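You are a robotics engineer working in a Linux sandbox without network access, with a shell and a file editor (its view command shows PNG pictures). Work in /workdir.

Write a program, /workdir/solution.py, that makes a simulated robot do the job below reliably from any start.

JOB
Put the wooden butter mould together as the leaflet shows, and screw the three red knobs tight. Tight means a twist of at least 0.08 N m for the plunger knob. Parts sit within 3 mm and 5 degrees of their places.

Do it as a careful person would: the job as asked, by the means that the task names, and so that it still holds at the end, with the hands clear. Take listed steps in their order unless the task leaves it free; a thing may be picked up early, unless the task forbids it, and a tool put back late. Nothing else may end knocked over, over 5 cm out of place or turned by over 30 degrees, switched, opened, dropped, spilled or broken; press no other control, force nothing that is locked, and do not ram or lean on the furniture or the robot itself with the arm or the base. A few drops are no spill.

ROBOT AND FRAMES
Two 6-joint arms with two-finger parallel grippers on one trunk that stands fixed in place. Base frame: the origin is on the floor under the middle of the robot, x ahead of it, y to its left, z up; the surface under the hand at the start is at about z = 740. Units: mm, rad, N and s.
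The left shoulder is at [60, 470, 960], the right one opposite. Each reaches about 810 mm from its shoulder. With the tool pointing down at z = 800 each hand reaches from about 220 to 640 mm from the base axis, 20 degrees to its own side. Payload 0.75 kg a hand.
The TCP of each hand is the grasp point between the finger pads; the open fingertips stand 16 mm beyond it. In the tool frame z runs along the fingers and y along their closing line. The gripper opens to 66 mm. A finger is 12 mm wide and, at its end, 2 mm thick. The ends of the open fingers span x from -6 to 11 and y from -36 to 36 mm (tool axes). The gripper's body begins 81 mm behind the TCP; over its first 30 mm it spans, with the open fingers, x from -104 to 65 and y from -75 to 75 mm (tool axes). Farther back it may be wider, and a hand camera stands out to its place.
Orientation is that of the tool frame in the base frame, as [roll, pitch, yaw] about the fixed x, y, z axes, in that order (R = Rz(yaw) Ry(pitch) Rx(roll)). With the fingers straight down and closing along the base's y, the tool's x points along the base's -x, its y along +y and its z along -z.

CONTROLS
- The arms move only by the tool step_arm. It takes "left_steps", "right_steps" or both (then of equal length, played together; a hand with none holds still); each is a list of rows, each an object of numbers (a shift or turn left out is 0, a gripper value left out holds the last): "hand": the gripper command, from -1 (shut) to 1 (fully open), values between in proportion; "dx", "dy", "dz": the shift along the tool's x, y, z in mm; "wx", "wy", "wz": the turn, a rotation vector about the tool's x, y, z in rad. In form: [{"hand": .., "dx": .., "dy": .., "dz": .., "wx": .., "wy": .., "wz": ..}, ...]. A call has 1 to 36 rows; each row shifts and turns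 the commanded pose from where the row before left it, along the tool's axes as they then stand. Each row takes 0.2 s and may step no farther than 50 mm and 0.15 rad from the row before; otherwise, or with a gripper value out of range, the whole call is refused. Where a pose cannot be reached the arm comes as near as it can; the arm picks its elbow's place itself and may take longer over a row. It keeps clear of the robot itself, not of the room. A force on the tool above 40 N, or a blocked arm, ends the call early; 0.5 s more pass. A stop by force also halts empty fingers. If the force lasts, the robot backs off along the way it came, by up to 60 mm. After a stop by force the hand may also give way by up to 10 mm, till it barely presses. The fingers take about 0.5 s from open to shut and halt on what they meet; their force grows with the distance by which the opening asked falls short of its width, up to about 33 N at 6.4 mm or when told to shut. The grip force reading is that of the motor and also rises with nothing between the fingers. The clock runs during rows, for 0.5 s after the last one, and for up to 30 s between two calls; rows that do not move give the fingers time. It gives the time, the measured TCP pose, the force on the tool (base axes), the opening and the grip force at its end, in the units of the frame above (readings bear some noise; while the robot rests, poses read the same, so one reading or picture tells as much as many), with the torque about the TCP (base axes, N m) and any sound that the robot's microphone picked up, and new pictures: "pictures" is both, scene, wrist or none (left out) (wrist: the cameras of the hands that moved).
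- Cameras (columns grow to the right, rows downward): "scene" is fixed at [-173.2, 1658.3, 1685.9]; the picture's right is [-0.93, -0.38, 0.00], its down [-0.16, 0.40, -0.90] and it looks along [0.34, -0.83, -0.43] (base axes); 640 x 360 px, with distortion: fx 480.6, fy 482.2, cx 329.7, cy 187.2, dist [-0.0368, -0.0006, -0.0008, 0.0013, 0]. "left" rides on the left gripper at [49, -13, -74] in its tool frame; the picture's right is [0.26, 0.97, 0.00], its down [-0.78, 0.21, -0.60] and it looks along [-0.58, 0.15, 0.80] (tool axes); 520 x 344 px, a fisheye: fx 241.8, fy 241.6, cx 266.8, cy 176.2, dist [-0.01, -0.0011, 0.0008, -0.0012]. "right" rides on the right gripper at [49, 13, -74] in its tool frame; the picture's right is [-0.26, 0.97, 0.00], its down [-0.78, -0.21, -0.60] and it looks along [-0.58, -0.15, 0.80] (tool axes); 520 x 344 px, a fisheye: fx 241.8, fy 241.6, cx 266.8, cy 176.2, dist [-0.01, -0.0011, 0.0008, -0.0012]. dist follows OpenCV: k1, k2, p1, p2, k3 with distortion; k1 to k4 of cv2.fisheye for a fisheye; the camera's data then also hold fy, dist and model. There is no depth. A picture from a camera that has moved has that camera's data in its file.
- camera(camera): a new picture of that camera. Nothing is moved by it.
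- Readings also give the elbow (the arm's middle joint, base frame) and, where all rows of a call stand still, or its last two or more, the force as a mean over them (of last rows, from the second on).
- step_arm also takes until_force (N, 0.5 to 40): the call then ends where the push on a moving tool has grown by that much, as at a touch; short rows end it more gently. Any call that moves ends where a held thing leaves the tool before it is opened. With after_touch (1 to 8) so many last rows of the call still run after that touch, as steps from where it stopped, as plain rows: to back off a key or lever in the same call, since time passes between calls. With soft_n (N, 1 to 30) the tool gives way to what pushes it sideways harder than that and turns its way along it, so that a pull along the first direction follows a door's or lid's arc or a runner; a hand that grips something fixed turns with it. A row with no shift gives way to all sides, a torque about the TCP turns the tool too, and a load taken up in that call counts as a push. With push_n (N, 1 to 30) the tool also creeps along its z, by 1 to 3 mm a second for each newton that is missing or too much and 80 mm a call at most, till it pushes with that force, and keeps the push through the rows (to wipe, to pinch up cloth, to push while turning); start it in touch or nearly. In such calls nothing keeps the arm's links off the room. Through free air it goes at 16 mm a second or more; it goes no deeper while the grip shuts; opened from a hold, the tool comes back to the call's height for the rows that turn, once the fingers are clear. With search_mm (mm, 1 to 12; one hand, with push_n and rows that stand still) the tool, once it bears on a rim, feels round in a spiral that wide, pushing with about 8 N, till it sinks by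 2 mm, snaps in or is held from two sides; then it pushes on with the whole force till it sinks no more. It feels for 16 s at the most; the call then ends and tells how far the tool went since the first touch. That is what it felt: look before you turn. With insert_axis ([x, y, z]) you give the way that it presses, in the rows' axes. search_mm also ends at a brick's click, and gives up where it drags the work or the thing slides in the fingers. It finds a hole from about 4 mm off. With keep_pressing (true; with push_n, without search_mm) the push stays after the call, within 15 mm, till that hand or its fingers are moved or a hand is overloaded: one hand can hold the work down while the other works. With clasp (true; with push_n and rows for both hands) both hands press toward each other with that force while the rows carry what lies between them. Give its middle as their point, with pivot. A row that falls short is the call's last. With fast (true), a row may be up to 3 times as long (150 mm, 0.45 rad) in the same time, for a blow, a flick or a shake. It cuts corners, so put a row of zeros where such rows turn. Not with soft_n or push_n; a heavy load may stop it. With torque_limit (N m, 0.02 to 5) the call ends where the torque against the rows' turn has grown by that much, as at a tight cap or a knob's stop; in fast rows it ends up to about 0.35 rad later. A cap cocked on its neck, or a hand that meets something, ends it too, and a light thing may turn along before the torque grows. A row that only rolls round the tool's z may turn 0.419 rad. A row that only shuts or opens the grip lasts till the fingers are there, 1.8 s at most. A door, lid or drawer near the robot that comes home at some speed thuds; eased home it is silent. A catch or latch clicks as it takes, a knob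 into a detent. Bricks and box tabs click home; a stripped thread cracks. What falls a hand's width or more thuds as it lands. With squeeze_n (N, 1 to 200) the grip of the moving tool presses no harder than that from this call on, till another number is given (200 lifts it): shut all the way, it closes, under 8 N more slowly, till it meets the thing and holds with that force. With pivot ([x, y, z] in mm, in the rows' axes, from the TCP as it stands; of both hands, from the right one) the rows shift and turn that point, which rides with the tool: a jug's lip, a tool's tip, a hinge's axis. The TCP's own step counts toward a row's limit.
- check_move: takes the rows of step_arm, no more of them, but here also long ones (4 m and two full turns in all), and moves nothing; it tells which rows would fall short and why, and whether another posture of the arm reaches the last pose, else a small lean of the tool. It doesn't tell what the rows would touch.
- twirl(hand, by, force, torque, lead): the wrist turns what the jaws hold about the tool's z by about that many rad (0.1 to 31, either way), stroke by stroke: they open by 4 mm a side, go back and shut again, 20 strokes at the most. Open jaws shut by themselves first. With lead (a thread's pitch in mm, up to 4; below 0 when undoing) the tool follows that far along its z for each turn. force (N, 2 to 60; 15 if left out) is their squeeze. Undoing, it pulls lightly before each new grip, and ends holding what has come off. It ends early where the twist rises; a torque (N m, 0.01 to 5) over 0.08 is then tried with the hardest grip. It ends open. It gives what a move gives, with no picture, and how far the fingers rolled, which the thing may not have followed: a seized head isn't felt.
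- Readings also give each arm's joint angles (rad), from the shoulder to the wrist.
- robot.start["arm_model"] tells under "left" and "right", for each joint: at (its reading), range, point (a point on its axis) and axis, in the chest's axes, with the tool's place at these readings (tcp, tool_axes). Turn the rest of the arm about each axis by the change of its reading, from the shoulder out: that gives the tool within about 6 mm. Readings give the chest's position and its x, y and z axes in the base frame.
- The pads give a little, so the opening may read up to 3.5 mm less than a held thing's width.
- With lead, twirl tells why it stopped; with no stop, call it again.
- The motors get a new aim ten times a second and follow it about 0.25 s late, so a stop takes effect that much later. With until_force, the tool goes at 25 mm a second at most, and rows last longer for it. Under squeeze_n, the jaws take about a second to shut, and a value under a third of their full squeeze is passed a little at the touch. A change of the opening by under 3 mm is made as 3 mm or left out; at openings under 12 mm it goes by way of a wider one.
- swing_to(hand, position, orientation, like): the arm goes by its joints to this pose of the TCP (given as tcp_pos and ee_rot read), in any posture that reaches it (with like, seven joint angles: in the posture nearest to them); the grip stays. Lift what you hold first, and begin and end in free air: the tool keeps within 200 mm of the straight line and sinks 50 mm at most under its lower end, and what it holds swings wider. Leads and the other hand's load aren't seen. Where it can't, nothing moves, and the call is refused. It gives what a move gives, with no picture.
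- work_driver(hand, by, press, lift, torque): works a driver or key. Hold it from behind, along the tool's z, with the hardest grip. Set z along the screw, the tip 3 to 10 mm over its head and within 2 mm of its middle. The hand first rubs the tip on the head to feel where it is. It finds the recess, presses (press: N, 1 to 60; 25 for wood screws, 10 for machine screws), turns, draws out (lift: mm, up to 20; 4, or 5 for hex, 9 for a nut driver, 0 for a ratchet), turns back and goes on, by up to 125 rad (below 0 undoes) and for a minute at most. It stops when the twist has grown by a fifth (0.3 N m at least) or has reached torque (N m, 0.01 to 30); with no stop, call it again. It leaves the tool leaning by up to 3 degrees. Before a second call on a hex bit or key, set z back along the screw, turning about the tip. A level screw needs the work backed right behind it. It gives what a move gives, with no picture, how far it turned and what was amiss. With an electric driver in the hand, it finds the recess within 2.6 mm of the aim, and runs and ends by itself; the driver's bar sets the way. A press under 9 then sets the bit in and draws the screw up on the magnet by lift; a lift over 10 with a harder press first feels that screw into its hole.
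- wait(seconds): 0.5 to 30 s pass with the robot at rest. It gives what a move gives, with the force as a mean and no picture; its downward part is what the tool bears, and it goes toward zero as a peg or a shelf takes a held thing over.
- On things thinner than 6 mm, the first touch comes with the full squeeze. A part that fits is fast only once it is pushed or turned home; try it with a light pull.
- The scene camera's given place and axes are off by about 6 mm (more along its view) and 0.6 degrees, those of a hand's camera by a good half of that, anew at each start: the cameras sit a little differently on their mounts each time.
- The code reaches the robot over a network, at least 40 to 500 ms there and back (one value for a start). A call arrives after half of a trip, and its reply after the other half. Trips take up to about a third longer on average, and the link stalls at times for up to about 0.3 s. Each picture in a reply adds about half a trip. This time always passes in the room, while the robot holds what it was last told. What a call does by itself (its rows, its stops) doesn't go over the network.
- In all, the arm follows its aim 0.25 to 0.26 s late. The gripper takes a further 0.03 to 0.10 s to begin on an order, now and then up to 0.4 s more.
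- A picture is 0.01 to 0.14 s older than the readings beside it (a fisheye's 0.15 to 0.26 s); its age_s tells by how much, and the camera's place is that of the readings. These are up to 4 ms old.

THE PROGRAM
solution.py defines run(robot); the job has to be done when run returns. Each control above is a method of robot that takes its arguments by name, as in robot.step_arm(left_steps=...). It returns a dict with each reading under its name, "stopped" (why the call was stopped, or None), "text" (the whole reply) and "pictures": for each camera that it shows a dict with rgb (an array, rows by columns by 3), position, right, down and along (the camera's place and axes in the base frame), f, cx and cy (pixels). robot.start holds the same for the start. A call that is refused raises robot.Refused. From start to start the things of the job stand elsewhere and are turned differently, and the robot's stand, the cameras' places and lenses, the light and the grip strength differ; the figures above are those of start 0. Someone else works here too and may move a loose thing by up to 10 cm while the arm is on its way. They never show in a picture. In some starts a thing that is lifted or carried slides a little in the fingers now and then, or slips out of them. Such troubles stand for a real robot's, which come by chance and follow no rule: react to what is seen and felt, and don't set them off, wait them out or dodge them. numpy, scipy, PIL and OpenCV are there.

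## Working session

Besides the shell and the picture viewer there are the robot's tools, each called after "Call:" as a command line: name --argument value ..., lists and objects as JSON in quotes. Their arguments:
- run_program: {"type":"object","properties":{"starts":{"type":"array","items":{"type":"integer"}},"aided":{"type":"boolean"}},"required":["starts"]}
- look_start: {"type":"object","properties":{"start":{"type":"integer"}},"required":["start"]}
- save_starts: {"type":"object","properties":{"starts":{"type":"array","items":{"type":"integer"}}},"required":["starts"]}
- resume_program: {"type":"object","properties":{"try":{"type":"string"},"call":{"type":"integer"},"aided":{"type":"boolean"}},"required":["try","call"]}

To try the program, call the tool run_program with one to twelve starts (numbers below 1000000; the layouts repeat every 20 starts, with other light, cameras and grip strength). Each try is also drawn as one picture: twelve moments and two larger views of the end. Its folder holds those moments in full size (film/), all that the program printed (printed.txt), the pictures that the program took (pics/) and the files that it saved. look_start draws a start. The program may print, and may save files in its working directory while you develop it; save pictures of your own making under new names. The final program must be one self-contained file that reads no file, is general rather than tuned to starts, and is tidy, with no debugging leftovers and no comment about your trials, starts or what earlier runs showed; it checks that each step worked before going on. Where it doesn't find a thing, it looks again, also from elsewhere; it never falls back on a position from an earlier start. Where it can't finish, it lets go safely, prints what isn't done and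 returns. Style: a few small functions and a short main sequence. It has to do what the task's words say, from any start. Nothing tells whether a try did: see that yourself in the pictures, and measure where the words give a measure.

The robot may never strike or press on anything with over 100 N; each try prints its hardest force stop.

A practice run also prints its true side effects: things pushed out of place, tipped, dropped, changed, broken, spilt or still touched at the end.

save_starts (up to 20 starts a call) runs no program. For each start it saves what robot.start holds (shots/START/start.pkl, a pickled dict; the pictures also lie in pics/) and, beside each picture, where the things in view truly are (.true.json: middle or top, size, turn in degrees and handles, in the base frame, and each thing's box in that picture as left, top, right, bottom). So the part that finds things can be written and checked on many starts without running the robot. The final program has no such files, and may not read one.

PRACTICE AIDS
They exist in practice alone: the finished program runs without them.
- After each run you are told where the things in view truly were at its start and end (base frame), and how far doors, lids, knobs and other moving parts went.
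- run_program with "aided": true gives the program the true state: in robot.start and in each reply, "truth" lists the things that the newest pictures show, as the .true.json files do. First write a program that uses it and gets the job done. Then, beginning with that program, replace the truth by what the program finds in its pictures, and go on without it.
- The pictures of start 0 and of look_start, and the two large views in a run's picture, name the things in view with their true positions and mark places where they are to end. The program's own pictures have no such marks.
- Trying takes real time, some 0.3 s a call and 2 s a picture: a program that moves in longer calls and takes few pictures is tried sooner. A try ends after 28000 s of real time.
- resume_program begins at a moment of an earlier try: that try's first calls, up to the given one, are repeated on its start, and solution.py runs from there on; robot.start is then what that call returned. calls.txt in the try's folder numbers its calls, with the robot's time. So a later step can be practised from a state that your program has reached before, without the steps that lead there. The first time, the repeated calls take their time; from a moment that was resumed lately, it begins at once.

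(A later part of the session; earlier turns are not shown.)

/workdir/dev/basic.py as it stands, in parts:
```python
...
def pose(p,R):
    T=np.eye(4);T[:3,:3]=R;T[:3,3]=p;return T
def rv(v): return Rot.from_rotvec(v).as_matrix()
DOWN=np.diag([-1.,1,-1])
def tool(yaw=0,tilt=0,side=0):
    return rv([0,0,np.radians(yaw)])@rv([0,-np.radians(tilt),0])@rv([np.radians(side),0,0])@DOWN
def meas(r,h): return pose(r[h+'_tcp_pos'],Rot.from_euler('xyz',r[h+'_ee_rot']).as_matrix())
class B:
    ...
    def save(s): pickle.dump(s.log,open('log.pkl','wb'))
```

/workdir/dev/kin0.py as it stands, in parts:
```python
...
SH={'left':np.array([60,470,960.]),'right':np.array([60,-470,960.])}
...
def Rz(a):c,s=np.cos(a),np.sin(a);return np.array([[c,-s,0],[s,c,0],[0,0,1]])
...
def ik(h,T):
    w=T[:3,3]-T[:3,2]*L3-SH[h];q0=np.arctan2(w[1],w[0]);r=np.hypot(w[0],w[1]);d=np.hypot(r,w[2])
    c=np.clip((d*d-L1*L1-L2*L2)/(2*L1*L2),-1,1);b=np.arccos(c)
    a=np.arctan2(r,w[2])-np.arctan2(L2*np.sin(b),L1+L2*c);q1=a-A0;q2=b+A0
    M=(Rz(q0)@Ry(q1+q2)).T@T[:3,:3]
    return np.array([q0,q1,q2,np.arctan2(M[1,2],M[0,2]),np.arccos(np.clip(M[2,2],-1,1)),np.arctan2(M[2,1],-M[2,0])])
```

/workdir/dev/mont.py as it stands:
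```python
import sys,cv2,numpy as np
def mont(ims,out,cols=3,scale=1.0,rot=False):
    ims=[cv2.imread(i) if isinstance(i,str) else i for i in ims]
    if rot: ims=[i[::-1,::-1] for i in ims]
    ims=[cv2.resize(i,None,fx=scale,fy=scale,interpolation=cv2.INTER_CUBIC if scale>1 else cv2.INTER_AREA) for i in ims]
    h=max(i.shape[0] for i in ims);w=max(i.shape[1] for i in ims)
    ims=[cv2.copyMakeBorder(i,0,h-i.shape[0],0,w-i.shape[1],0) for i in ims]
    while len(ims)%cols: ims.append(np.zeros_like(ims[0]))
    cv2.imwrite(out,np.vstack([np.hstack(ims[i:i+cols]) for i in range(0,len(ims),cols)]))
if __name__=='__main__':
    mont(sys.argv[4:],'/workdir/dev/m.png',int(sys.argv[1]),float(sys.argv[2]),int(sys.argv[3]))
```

```bash
cd /workdir; cat >> dev/kin0.py <<'E'
def split(h,T):
    z=T[:3,2];ax=np.cross([0,0,-1],z);s=np.linalg.norm(ax);lean=ax/max(s,1e-9)*np.arctan2(s,-z[2])
    M=rv(-lean)@T[:3,:3]@DOWN;w=T[:3,3]-z*L3-SH[h];az=np.arctan2(w[1],w[0])
    return np.r_[T[:3,3],lean,az+(np.arctan2(M[1,0],M[0,0])-az+np.pi)%(2*np.pi)-np.pi]
def join(h,v):
    T=pose(v[:3],rv(v[3:6])@Rz(v[6])@DOWN);w=T[:3,3]-T[:3,2]*L3-SH[h];r=np.hypot(w[0],w[1]);m=np.sqrt(600**2-w[2]**2)
    if r>m:T[:2,3]-=w[:2]*(1-m/r)
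    return T
class B2(B):
    def go(s,h,p,R,hand=None,pics=None,step=30,still=0,tag='',quiet=False,**kw):
        A=s.cmd[h];a,b=split(h,A),split(h,pose(p,R))
        n=int(max(1,np.ceil(np.linalg.norm(b[:3]-a[:3])/step),np.ceil((np.linalg.norm(b[3:6]-a[3:6])+abs(b[6]-a[6]))/.14)))
        rows=[]
        for i in range(1,n+1):
            T=join(h,a+(b-a)*i/n);D=np.linalg.inv(A)@T;A=T;q=ik(h,T)
            assert abs(q[5])<3.0 and q[4]>.1 and q[4]<2.15 and q[1]<1.8 and abs(q[3])<2,(tag,p,q)
            row=dict(zip(['dx','dy','dz','wx','wy','wz'],map(float,[*D[:3,3],*Rot.from_matrix(D[:3,:3]).as_rotvec()])))
            if hand is not None: row['hand']=hand
            rows.append(row)
        rows+=[{'dx':0.}]*still
        while rows:
            k=dict(kw)
            if pics and len(rows)<=36:k['pictures']=pics
            r=s.r.step_arm(**{h+'_steps':rows[:36]},**k);rows=rows[36:]
        s.cmd[h]=T;s.last=r;s.log.append((tag,h,T,r));M=meas(r,h)
        odd=[l for l in r['text'].split('\n') if 'reach' in l or 'sound' in l or 'heard' in l]
        if not quiet or odd or r['stopped']:print(len(s.log)-1,tag,h,'cmd',np.round(T[:3,3],1),'err',np.round(M[:3,3]-T[:3,3],1),'q',np.round(q,2),'op',r[h+'_opening'],r['stopped'],odd)
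        if r['stopped']: s.cmd[h]=M
        assert 'out of reach' not in r['text']
        return r
    def exact(s,h,p,R,n=2,**kw):
        p=np.array(p,float);c=p.copy();s.go(h,c,R,quiet=True,hand=kw.get('hand'))
        for i in range(n):
            c+=.8*(p-meas(s.last,h)[:3,3]);r=s.go(h,c,R,**(kw if i==n-1 else dict(quiet=True)))
        return r
E
cat > solution.py <<'E'
import sys; sys.path.insert(0,'/workdir/dev')
from kin0 import *
def run(robot):
    b=B2(robot)
    def V(h,p,y,t,s=0,tag='',**k): return b.go(h,p,tool(y,t,s),pics='wrist',still=4,tag=tag,**k)
    def G(h,p,y,t,s=0,tag='',**k): return b.go(h,p,tool(y,t,s),tag=tag,**k)
    try:
        V('left',[560,140,870],-10,22,tag='yoke')
        V('left',[605,120,820],-25,32,tag='yoke')
        V('left',[570,200,850],-70,10,tag='yoke')
        V('left',[620,120,800],-40,35,tag='yoke')
        G('left',[560,140,920],-10,22)
        V('left',[480,400,920],0,0,tag='side')
        V('left',[500,400,860],0,15,tag='side')
        V('left',[450,400,810],0,32,tag='side')
        V('left',[500,350,870],0,-20,tag='side')
        V('left',[520,400,860],-90,0,tag='side')
        V('left',[500,400,840],-50,20,tag='side')
        V('left',[300,300,930],-40,0,tag='pl')
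        V('left',[270,280,870],-40,0,tag='pl')
        V('left',[275,270,870],-40,-30,tag='pl')
        G('left',[500,400,950],0,20,tag='pl')
        G('left',[680,400,920],0,50,tag='pl')
        V('left',[700,402,850],0,50,tag='pl')
        V('left',[735,402,830],0,55,tag='pl')
        G('left',[680,400,920],0,50,tag='pl')
        G('left',[380,200,980],-70,40)
        G('right',[454,-195,900],90,0,hand=0.2,tag='div')
        G('right',[454,-195,792],90,0,hand=0.2,tag='div')
        V('right',[454,-195,792],90,0,hand=-1,tag='div')
        G('right',[454,-195,920],90,0,hand=-1,tag='div')
        V('right',[380,-30,960],0,0,hand=-1,tag='div')
        V('left',[380,80,960],-90,60,tag='div')
        V('left',[380,20,930],-90,60,tag='div')
        V('left',[380,100,1030],-90,70,tag='div')
        G('right',[380,-30,960],90,0,hand=-1,tag='div')
        V('left',[380,100,1030],-90,70,tag='div')
        V('left',[380,100,980],-90,70,tag='div')
        G('right',[300,-330,900],0,0,hand=-1,tag='div')
        G('right',[300,-330,772],0,0,hand=-1,tag='div',step=15)
        G('right',[300,-330,772],0,0,hand=.2,tag='div',still=3)
        G('right',[300,-330,900],0,0,hand=.2,tag='div')
        G('right',[542,-195,900],90,0,hand=.2,tag='end')
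        G('right',[542,-195,820],90,0,hand=.2,tag='end')
        V('right',[542,-195,820],90,0,hand=-1,tag='end')
        G('right',[542,-195,950],90,0,hand=-1,tag='end')
        V('right',[380,-30,980],0,0,hand=-1,tag='end')
        V('left',[380,80,960],-90,60,tag='end')
        V('left',[380,20,940],-90,60,tag='end')
        G('left',[380,200,980],-70,40)
        G('right',[400,-300,980],0,0)
        G('left',[441,52,860],-115,0,hand=.85)
        b.exact('left',[441,52,800],tool(-115,0),pics='wrist',tag='grip',still=4)
        b.exact('left',[441,52,772],tool(-115,0),pics='wrist',tag='grip',still=4)
        p=b.cmd['left'][:3,3].copy()
        V('left',p,-115,0,hand=-1,tag='grip')
        V('left',p+[-90,0,0],-150,0,step=8,tag='drag')
        V('left',p+[-90,0,0],-150,0,hand=.8,tag='drag')
        V('left',p+[-90,0,100],-150,0,tag='drag')
    finally: b.save(); print(' '*3000)
E
```

```text
(no output)
```

Call:
run_program --starts '[0]' --aided true

```text
start 0: the program crashed; ended at 22 s after 8 calls; force stops 0; side effects: none; picture: runs/006_start0/film.png
truly, at the start (base frame, mm): mould base middle [441.0, 52.0, 751.0], turned -115.0 degrees; mould side middle [506.0, 407.0, 776.0], turned -92.0 degrees; mould side middle [548.0, 406.0, 776.0], turned -92.0 degrees; mould divider middle [454.0, -195.0, 772.0], turned -90.0 degrees; mould divider middle [498.0, -195.0, 772.0], turned -90.0 degrees; mould end middle [542.0, -195.0, 788.0], turned -90.0 degrees; mould end middle [586.0, -195.0, 788.0], turned -90.0 degrees; butter plunger middle [776.0, 238.0, 785.0], turned 130.0 degrees; butter plunger middle [744.0, 402.0, 785.0], turned 43.0 degrees; butter plunger middle [265.0, 278.0, 785.0], turned 157.0 degrees; mould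 yoke middle [636.0, 101.0, 746.0], turned 80.0 degrees; plunger knob middle [325.0, -223.0, 753.0], turned 53.0 degrees; plunger knob middle [404.0, -339.0, 753.0], turned 37.0 degrees; plunger knob middle [654.0, -72.0, 753.0], turned 169.0 degrees; short draining rack middle [520.0, -195.0, 750.0], turned -90.0 degrees
truly, at the end (base frame, mm): mould base middle [441.0, 52.0, 751.0], turned -115.0 degrees; mould side middle [506.0, 407.0, 776.0], turned -92.0 degrees; mould side middle [548.0, 406.0, 776.0], turned -92.0 degrees; mould divider middle [454.0, -195.0, 772.0], turned -90.0 degrees; mould divider middle [498.0, -195.0, 772.0], turned -90.0 degrees; mould end middle [542.0, -195.0, 788.0], turned -90.0 degrees; mould end middle [586.0, -195.0, 788.0], turned -90.0 degrees; butter plunger middle [776.0, 238.0, 785.0], turned 130.0 degrees; butter plunger middle [744.0, 402.0, 785.0], turned 43.0 degrees; butter plunger middle [265.0, 278.0, 785.0], turned 157.0 degrees; mould yoke middle [636.0, 101.0, 746.0], turned 80.0 degrees; plunger knob middle [325.0, -223.0, 753.0], turned 53.0 degrees; plunger knob middle [404.0, -339.0, 753.0], turned 37.0 degrees; plunger knob middle [654.0, -72.0, 753.0], turned 169.0 degrees; long draining rack middle [527.0, 406.0, 750.0], turned -92.0 degrees; short draining rack middle [520.0, -195.0, 750.0], turned -90.0 degrees
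                                                                                                                                                                                                                                                                                                                                                                                                                                                                                                                                                                                                                                                                                                                                                                                                                                                                                                                                                                                                                                                                                                                                                                                                                                                                                                                                                                                                                                                                                                                                                                                                                                                                                                                                                                                                                 
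Traceback (most recent call last):
  File "solution.py", line 15, in run
    V('left',[450,400,810],0,32,tag='side')
    ~^^^^^^^^^^^^^^^^^^^^^^^^^^^^^^^^^^^^^^
  File "solution.py", line 5, in V
    def V(h,p,y,t,s=0,tag='',**k): return b.go(h,p,tool(y,t,s),pics='wrist',still=4,tag=tag,**k)
                                          ~~~~^^^^^^^^^^^^^^^^^^^^^^^^^^^^^^^^^^^^^^^^^^^^^^^^^^
  File "/workdir/dev/kin0.py", line 50, in go
    assert 'out of reach' not in r['text']
           ^^^^^^^^^^^^^^^^^^^^^^^^^^^^^^^
AssertionError
```

```bash
cd /workdir; d=$(ls -d runs/* | tail -1); cut -c1-250 $d/printed.txt | grep -v 'None \[\]' | head; python3 dev/mont.py 4 0.95 1 $(ls $d/pics/*left.png | sed -n '3p;5p;7,8p;11p;13p;16,18p;20,21p;23p;25,26p;29p')
```

```text
8 side left cmd [450. 400. 810.] err [ 4.5 -1.6 -2.7] q [-0.24  0.26  2.33  1.5   0.13 -1.71] op 66.0 None ["left hand out of reach, approached as far as the arm can: row 3 (row 3: the arm can't take that pose from this posture; short by 7.0 mm and 0
                                                                                                                                                                                                                                                          
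Traceback (most recent call last):
  File "solution.py", line 15, in run
    V('left',[450,400,810],0,32,tag='side')
    ~^^^^^^^^^^^^^^^^^^^^^^^^^^^^^^^^^^^^^^
```

View /workdir/dev/m.png

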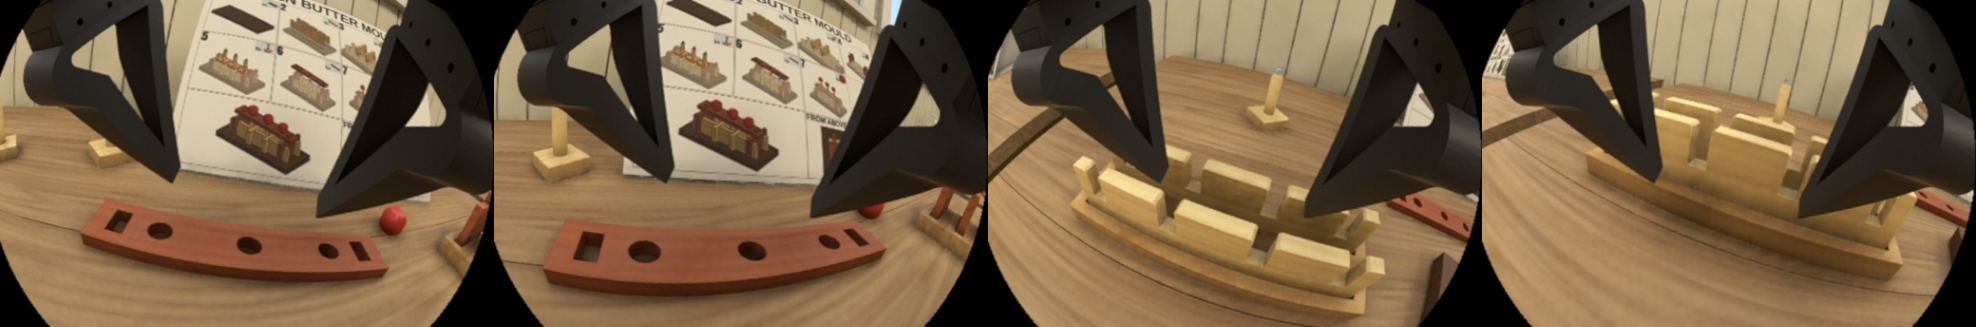

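```bash
cd /workdir; sed -i "s/V('left',\[450,400,810\],0,32,tag='side')/V('left',[470,400,850],0,25,tag='side')/" solution.py
cat > dev/dry.py <<'E'
import sys,pickle,runpy
sys.path.insert(0,'/workdir/dev')
from kin0 import *
class R:
    start=pickle.load(open('/workdir/shots/%s/start.pkl'%(sys.argv[1] if len(sys.argv)>1 else 0),'rb'))
    def __init__(s): s.T={h:meas(s.start,h) for h in('left','right')}
    def step_arm(s,**k):
        r=dict(s.start)
        for h in s.T:
            for w in k.get(h+'_steps',[]):
                q0=ik(h,s.T[h]);s.T[h]=s.T[h]@pose([w.get(a,0) for a in('dx','dy','dz')],rv([w.get(a,0) for a in('wx','wy','wz')]));q=ik(h,s.T[h])
                if q[4]<.25 or abs(q-q0).max()>.3: print('WARN',q.round(2),abs(q-q0).max())
            r[h+'_tcp_pos']=s.T[h][:3,3];r[h+'_ee_rot']=Rot.from_matrix(s.T[h][:3,:3]).as_euler('xyz')
        return r
os.chdir('/tmp');runpy.run_path('/workdir/solution.py')['run'](R())
E
python3 dev/dry.py 2>&1 | grep -A1 'WARN\|Error' | cut -c1-150
```

```text
WARN [-0.15  0.6   1.49  0.55  0.21 -0.63] 0.07855183363365181
WARN [-0.14  0.66  1.47  0.65  0.18 -0.73] 0.09845077495477628
WARN [-0.14  0.72  1.44  0.77  0.15 -0.85] 0.12109156796510012
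WARN [-0.14  0.72  1.44  0.77  0.15 -0.85] 0.0
WARN [-0.14  0.72  1.44  0.77  0.15 -0.85] 0.0
WARN [-0.14  0.72  1.44  0.77  0.15 -0.85] 0.0
WARN [-0.14  0.72  1.44  0.77  0.15 -0.85] 0.0
17 pl left cmd [700. 402. 850.] err [ 0. -0. -0.] q [-0.14  0.72  1.44  0.77  0.15 -0.85] op 66.0 None []
WARN [-0.14  0.79  1.38  1.02  0.13 -1.1 ] 0.2513398918149897
WARN [-0.13  0.86  1.3   1.32  0.11 -1.4 ] 0.3005565505765735
WARN [-0.13  0.86  1.3   1.32  0.11 -1.4 ] 0.0
WARN [-0.13  0.86  1.3   1.32  0.11 -1.4 ] 0.0
WARN [-0.13  0.86  1.3   1.32  0.11 -1.4 ] 0.0
WARN [-0.13  0.86  1.3   1.32  0.11 -1.4 ] 0.0
18 pl left cmd [735. 402. 830.] err [ 0. -0. -0.] q [-0.13  0.86  1.3   1.32  0.11 -1.4 ] op 66.0 None []
WARN [-0.14  0.77  1.37  1.03  0.13 -1.11] 0.29061003331854596
WARN [-0.14  0.69  1.42  0.78  0.16 -0.86] 0.24786071800480525
WARN [-0.14  0.62  1.47  0.6   0.2  -0.68] 0.18275398273378296
19 pl left cmd [680. 400. 920.] err [ 0. -0. -0.] q [-0.15  0.54  1.51  0.47  0.25 -0.55] op 66.0 None []
```

```bash
cd /workdir; sed -i "s/\[680,400,920\],0,50/[680,400,920],0,35/; s/\[700,402,850\],0,50/[700,402,850],0,35/; s/\[735,402,830\],0,55/[735,402,830],0,40/" solution.py; python3 dev/dry.py 2>&1 | grep -A1 'WARN\|Error' | cut -c1-150
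```

```text
(no output)
```

Call:
run_program --starts '[0]' --aided true

```text
start 0: the program ran to its end; ended at 131 s after 55 calls; force stops 0; side effects: mould end1 is still touched; picture: runs/007_start0/film.png
truly, at the start (base frame, mm): mould base middle [441.0, 52.0, 751.0], turned -115.0 degrees; mould side middle [506.0, 407.0, 776.0], turned -92.0 degrees; mould side middle [548.0, 406.0, 776.0], turned -92.0 degrees; mould divider middle [454.0, -195.0, 772.0], turned -90.0 degrees; mould divider middle [498.0, -195.0, 772.0], turned -90.0 degrees; mould end middle [542.0, -195.0, 788.0], turned -90.0 degrees; mould end middle [586.0, -195.0, 788.0], turned -90.0 degrees; butter plunger middle [776.0, 238.0, 785.0], turned 130.0 degrees; butter plunger middle [744.0, 402.0, 785.0], turned 43.0 degrees; butter plunger middle [265.0, 278.0, 785.0], turned 157.0 degrees; mould yoke middle [636.0, 101.0, 746.0], turned 80.0 degrees; plunger knob middle [325.0, -223.0, 753.0], turned 53.0 degrees; plunger knob middle [404.0, -339.0, 753.0], turned 37.0 degrees; plunger knob middle [654.0, -72.0, 753.0], turned 169.0 degrees; short draining rack middle [520.0, -195.0, 750.0], turned -90.0 degrees
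truly, at the end (base frame, mm): mould base middle [371.0, 70.0, 751.0], turned -137.0 degrees; mould side middle [506.0, 407.0, 776.0], turned -92.0 degrees; mould side middle [548.0, 406.0, 776.0], turned -92.0 degrees; mould divider middle [299.0, -319.0, 764.0], turned -179.0 degrees; mould divider middle [494.0, -201.0, 772.0], turned -90.0 degrees; mould end middle [392.0, -296.0, 937.0], turned 180.0 degrees; mould end middle [583.0, -201.0, 788.0], turned -90.0 degrees; butter plunger middle [776.0, 238.0, 785.0], turned 130.0 degrees; butter plunger middle [744.0, 402.0, 785.0], turned 43.0 degrees; butter plunger middle [265.0, 227.0, 785.0], turned 157.0 degrees; mould yoke middle [636.0, 101.0, 746.0], turned 80.0 degrees; plunger knob middle [325.0, -223.0, 753.0], turned 53.0 degrees; plunger knob middle [404.0, -339.0, 753.0], turned 37.0 degrees; plunger knob middle [654.0, -72.0, 753.0], turned 169.0 degrees; short draining rack middle [517.0, -201.0, 750.0], turned -90.0 degrees; long draining rack middle [527.0, 406.0, 750.0], turned -92.0 degrees
```

```bash
cd /workdir; d=$(ls -d runs/* | tail -1); cut -c1-250 $d/printed.txt | grep -v 'None \[\]' | head;  cut -c1-150 $d/printed.txt | tail -8;  ls $d/pics/*.png | xargs -n1 basename | tr '\n' ' '; python3 dev/mont.py 4 0.95 1 $(ls $d/pics/*left.png | sed -n '10p;13p;16,18p;20,21p;23p;25,26p;28,29p')
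```

```text
                                                                                                                                                                                                                                                          
45  left cmd [441.  52. 860.] err [1.2 0.3 5.4] q [-0.83  0.88  0.84  0.    1.42  1.18] op 61.1 None []
48 grip left cmd [437.6  54.2 794.7] err [ 3.3 -2.   2.4] q [-0.83  0.94  0.96  0.    1.25  1.17] op 61.1 None []
51 grip left cmd [440.4  53.  766.7] err [ 1.8 -2.5  7.5] q [-0.83  1.    0.94  0.    1.21  1.18] op 61.1 None []
52 grip left cmd [440.4  53.  766.7] err [ 1.7 -2.7  6.9] q [-0.83  1.    0.94  0.    1.21  1.18] op 48.9 None []
53 drag left cmd [350.4  53.  766.7] err [17.6  3.5  6.7] q [-0.96  0.79  1.35  0.    1.    1.66] op 51.2 None []
54 drag left cmd [350.4  53.  766.7] err [ 5.2 -3.2  6.6] q [-0.96  0.79  1.35  0.    1.    1.66] op 59.5 None []
55 drag left cmd [350.4  53.  866.7] err [  0.    4.2 -17.4] q [-0.96  0.63  1.28  0.    1.23  1.66] op 59.3 None []
                                                                                                                                                      
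000_left.png 000_right.png 000_scene.png 001_left.png 002_left.png 004_left.png 005_left.png 008_left.png 010_left.png 011_left.png 012_left.png 014_left.png 015_left.png 017_left.png 018_left.png 020_left.png 024_left.png 025_left.png 032_right.png 035_right.png 037_left.png 038_left.png 039_left.png 042_left.png 043_left.png 053_right.png 055_right.png 057_left.png 058_left.png 066_left.png 069_left.png 071_left.png 072_left.png 073_left.png 075_left.png 
```

View /workdir/dev/m.png

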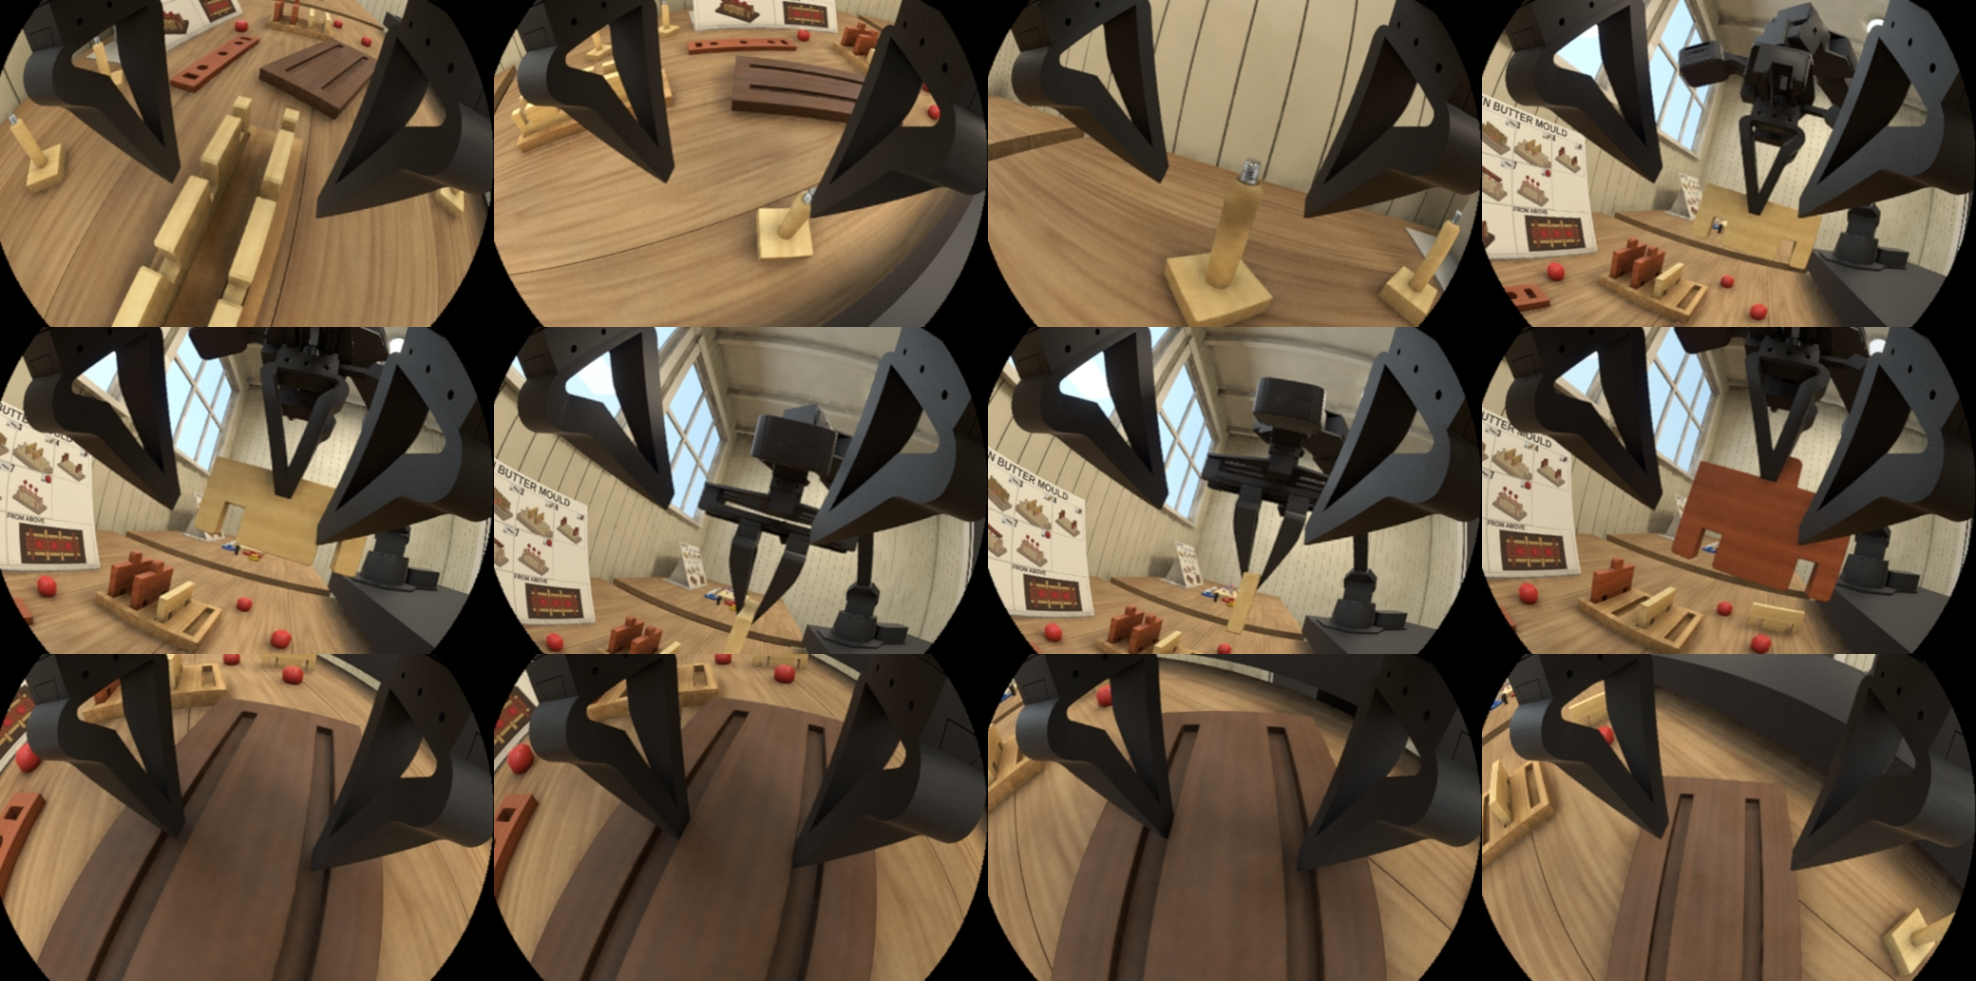

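```bash
cd /workdir
python3 - <<'E'
import sys;sys.path.insert(0,'dev')
from mont import *
def crop(f,x,y,w=130,h=100,s=5):
    i=cv2.imread(f)[::-1,::-1];return cv2.resize(i[y:y+h,x:x+w],None,fx=s,fy=s,interpolation=cv2.INTER_CUBIC)
d='runs/007_start0/pics/'
import glob
r=sorted(glob.glob('runs/004_start0/pics/*right.png'))
mont([crop(d+'058_left.png',190,170),crop(d+'025_left.png',210,155),crop(d+'010_left.png',150,190),crop(r[4],240,195),crop(r[8],200,160),crop(d+'005_left.png',60,220)],'dev/m.png',3)
E
```

```text
(no output)
```

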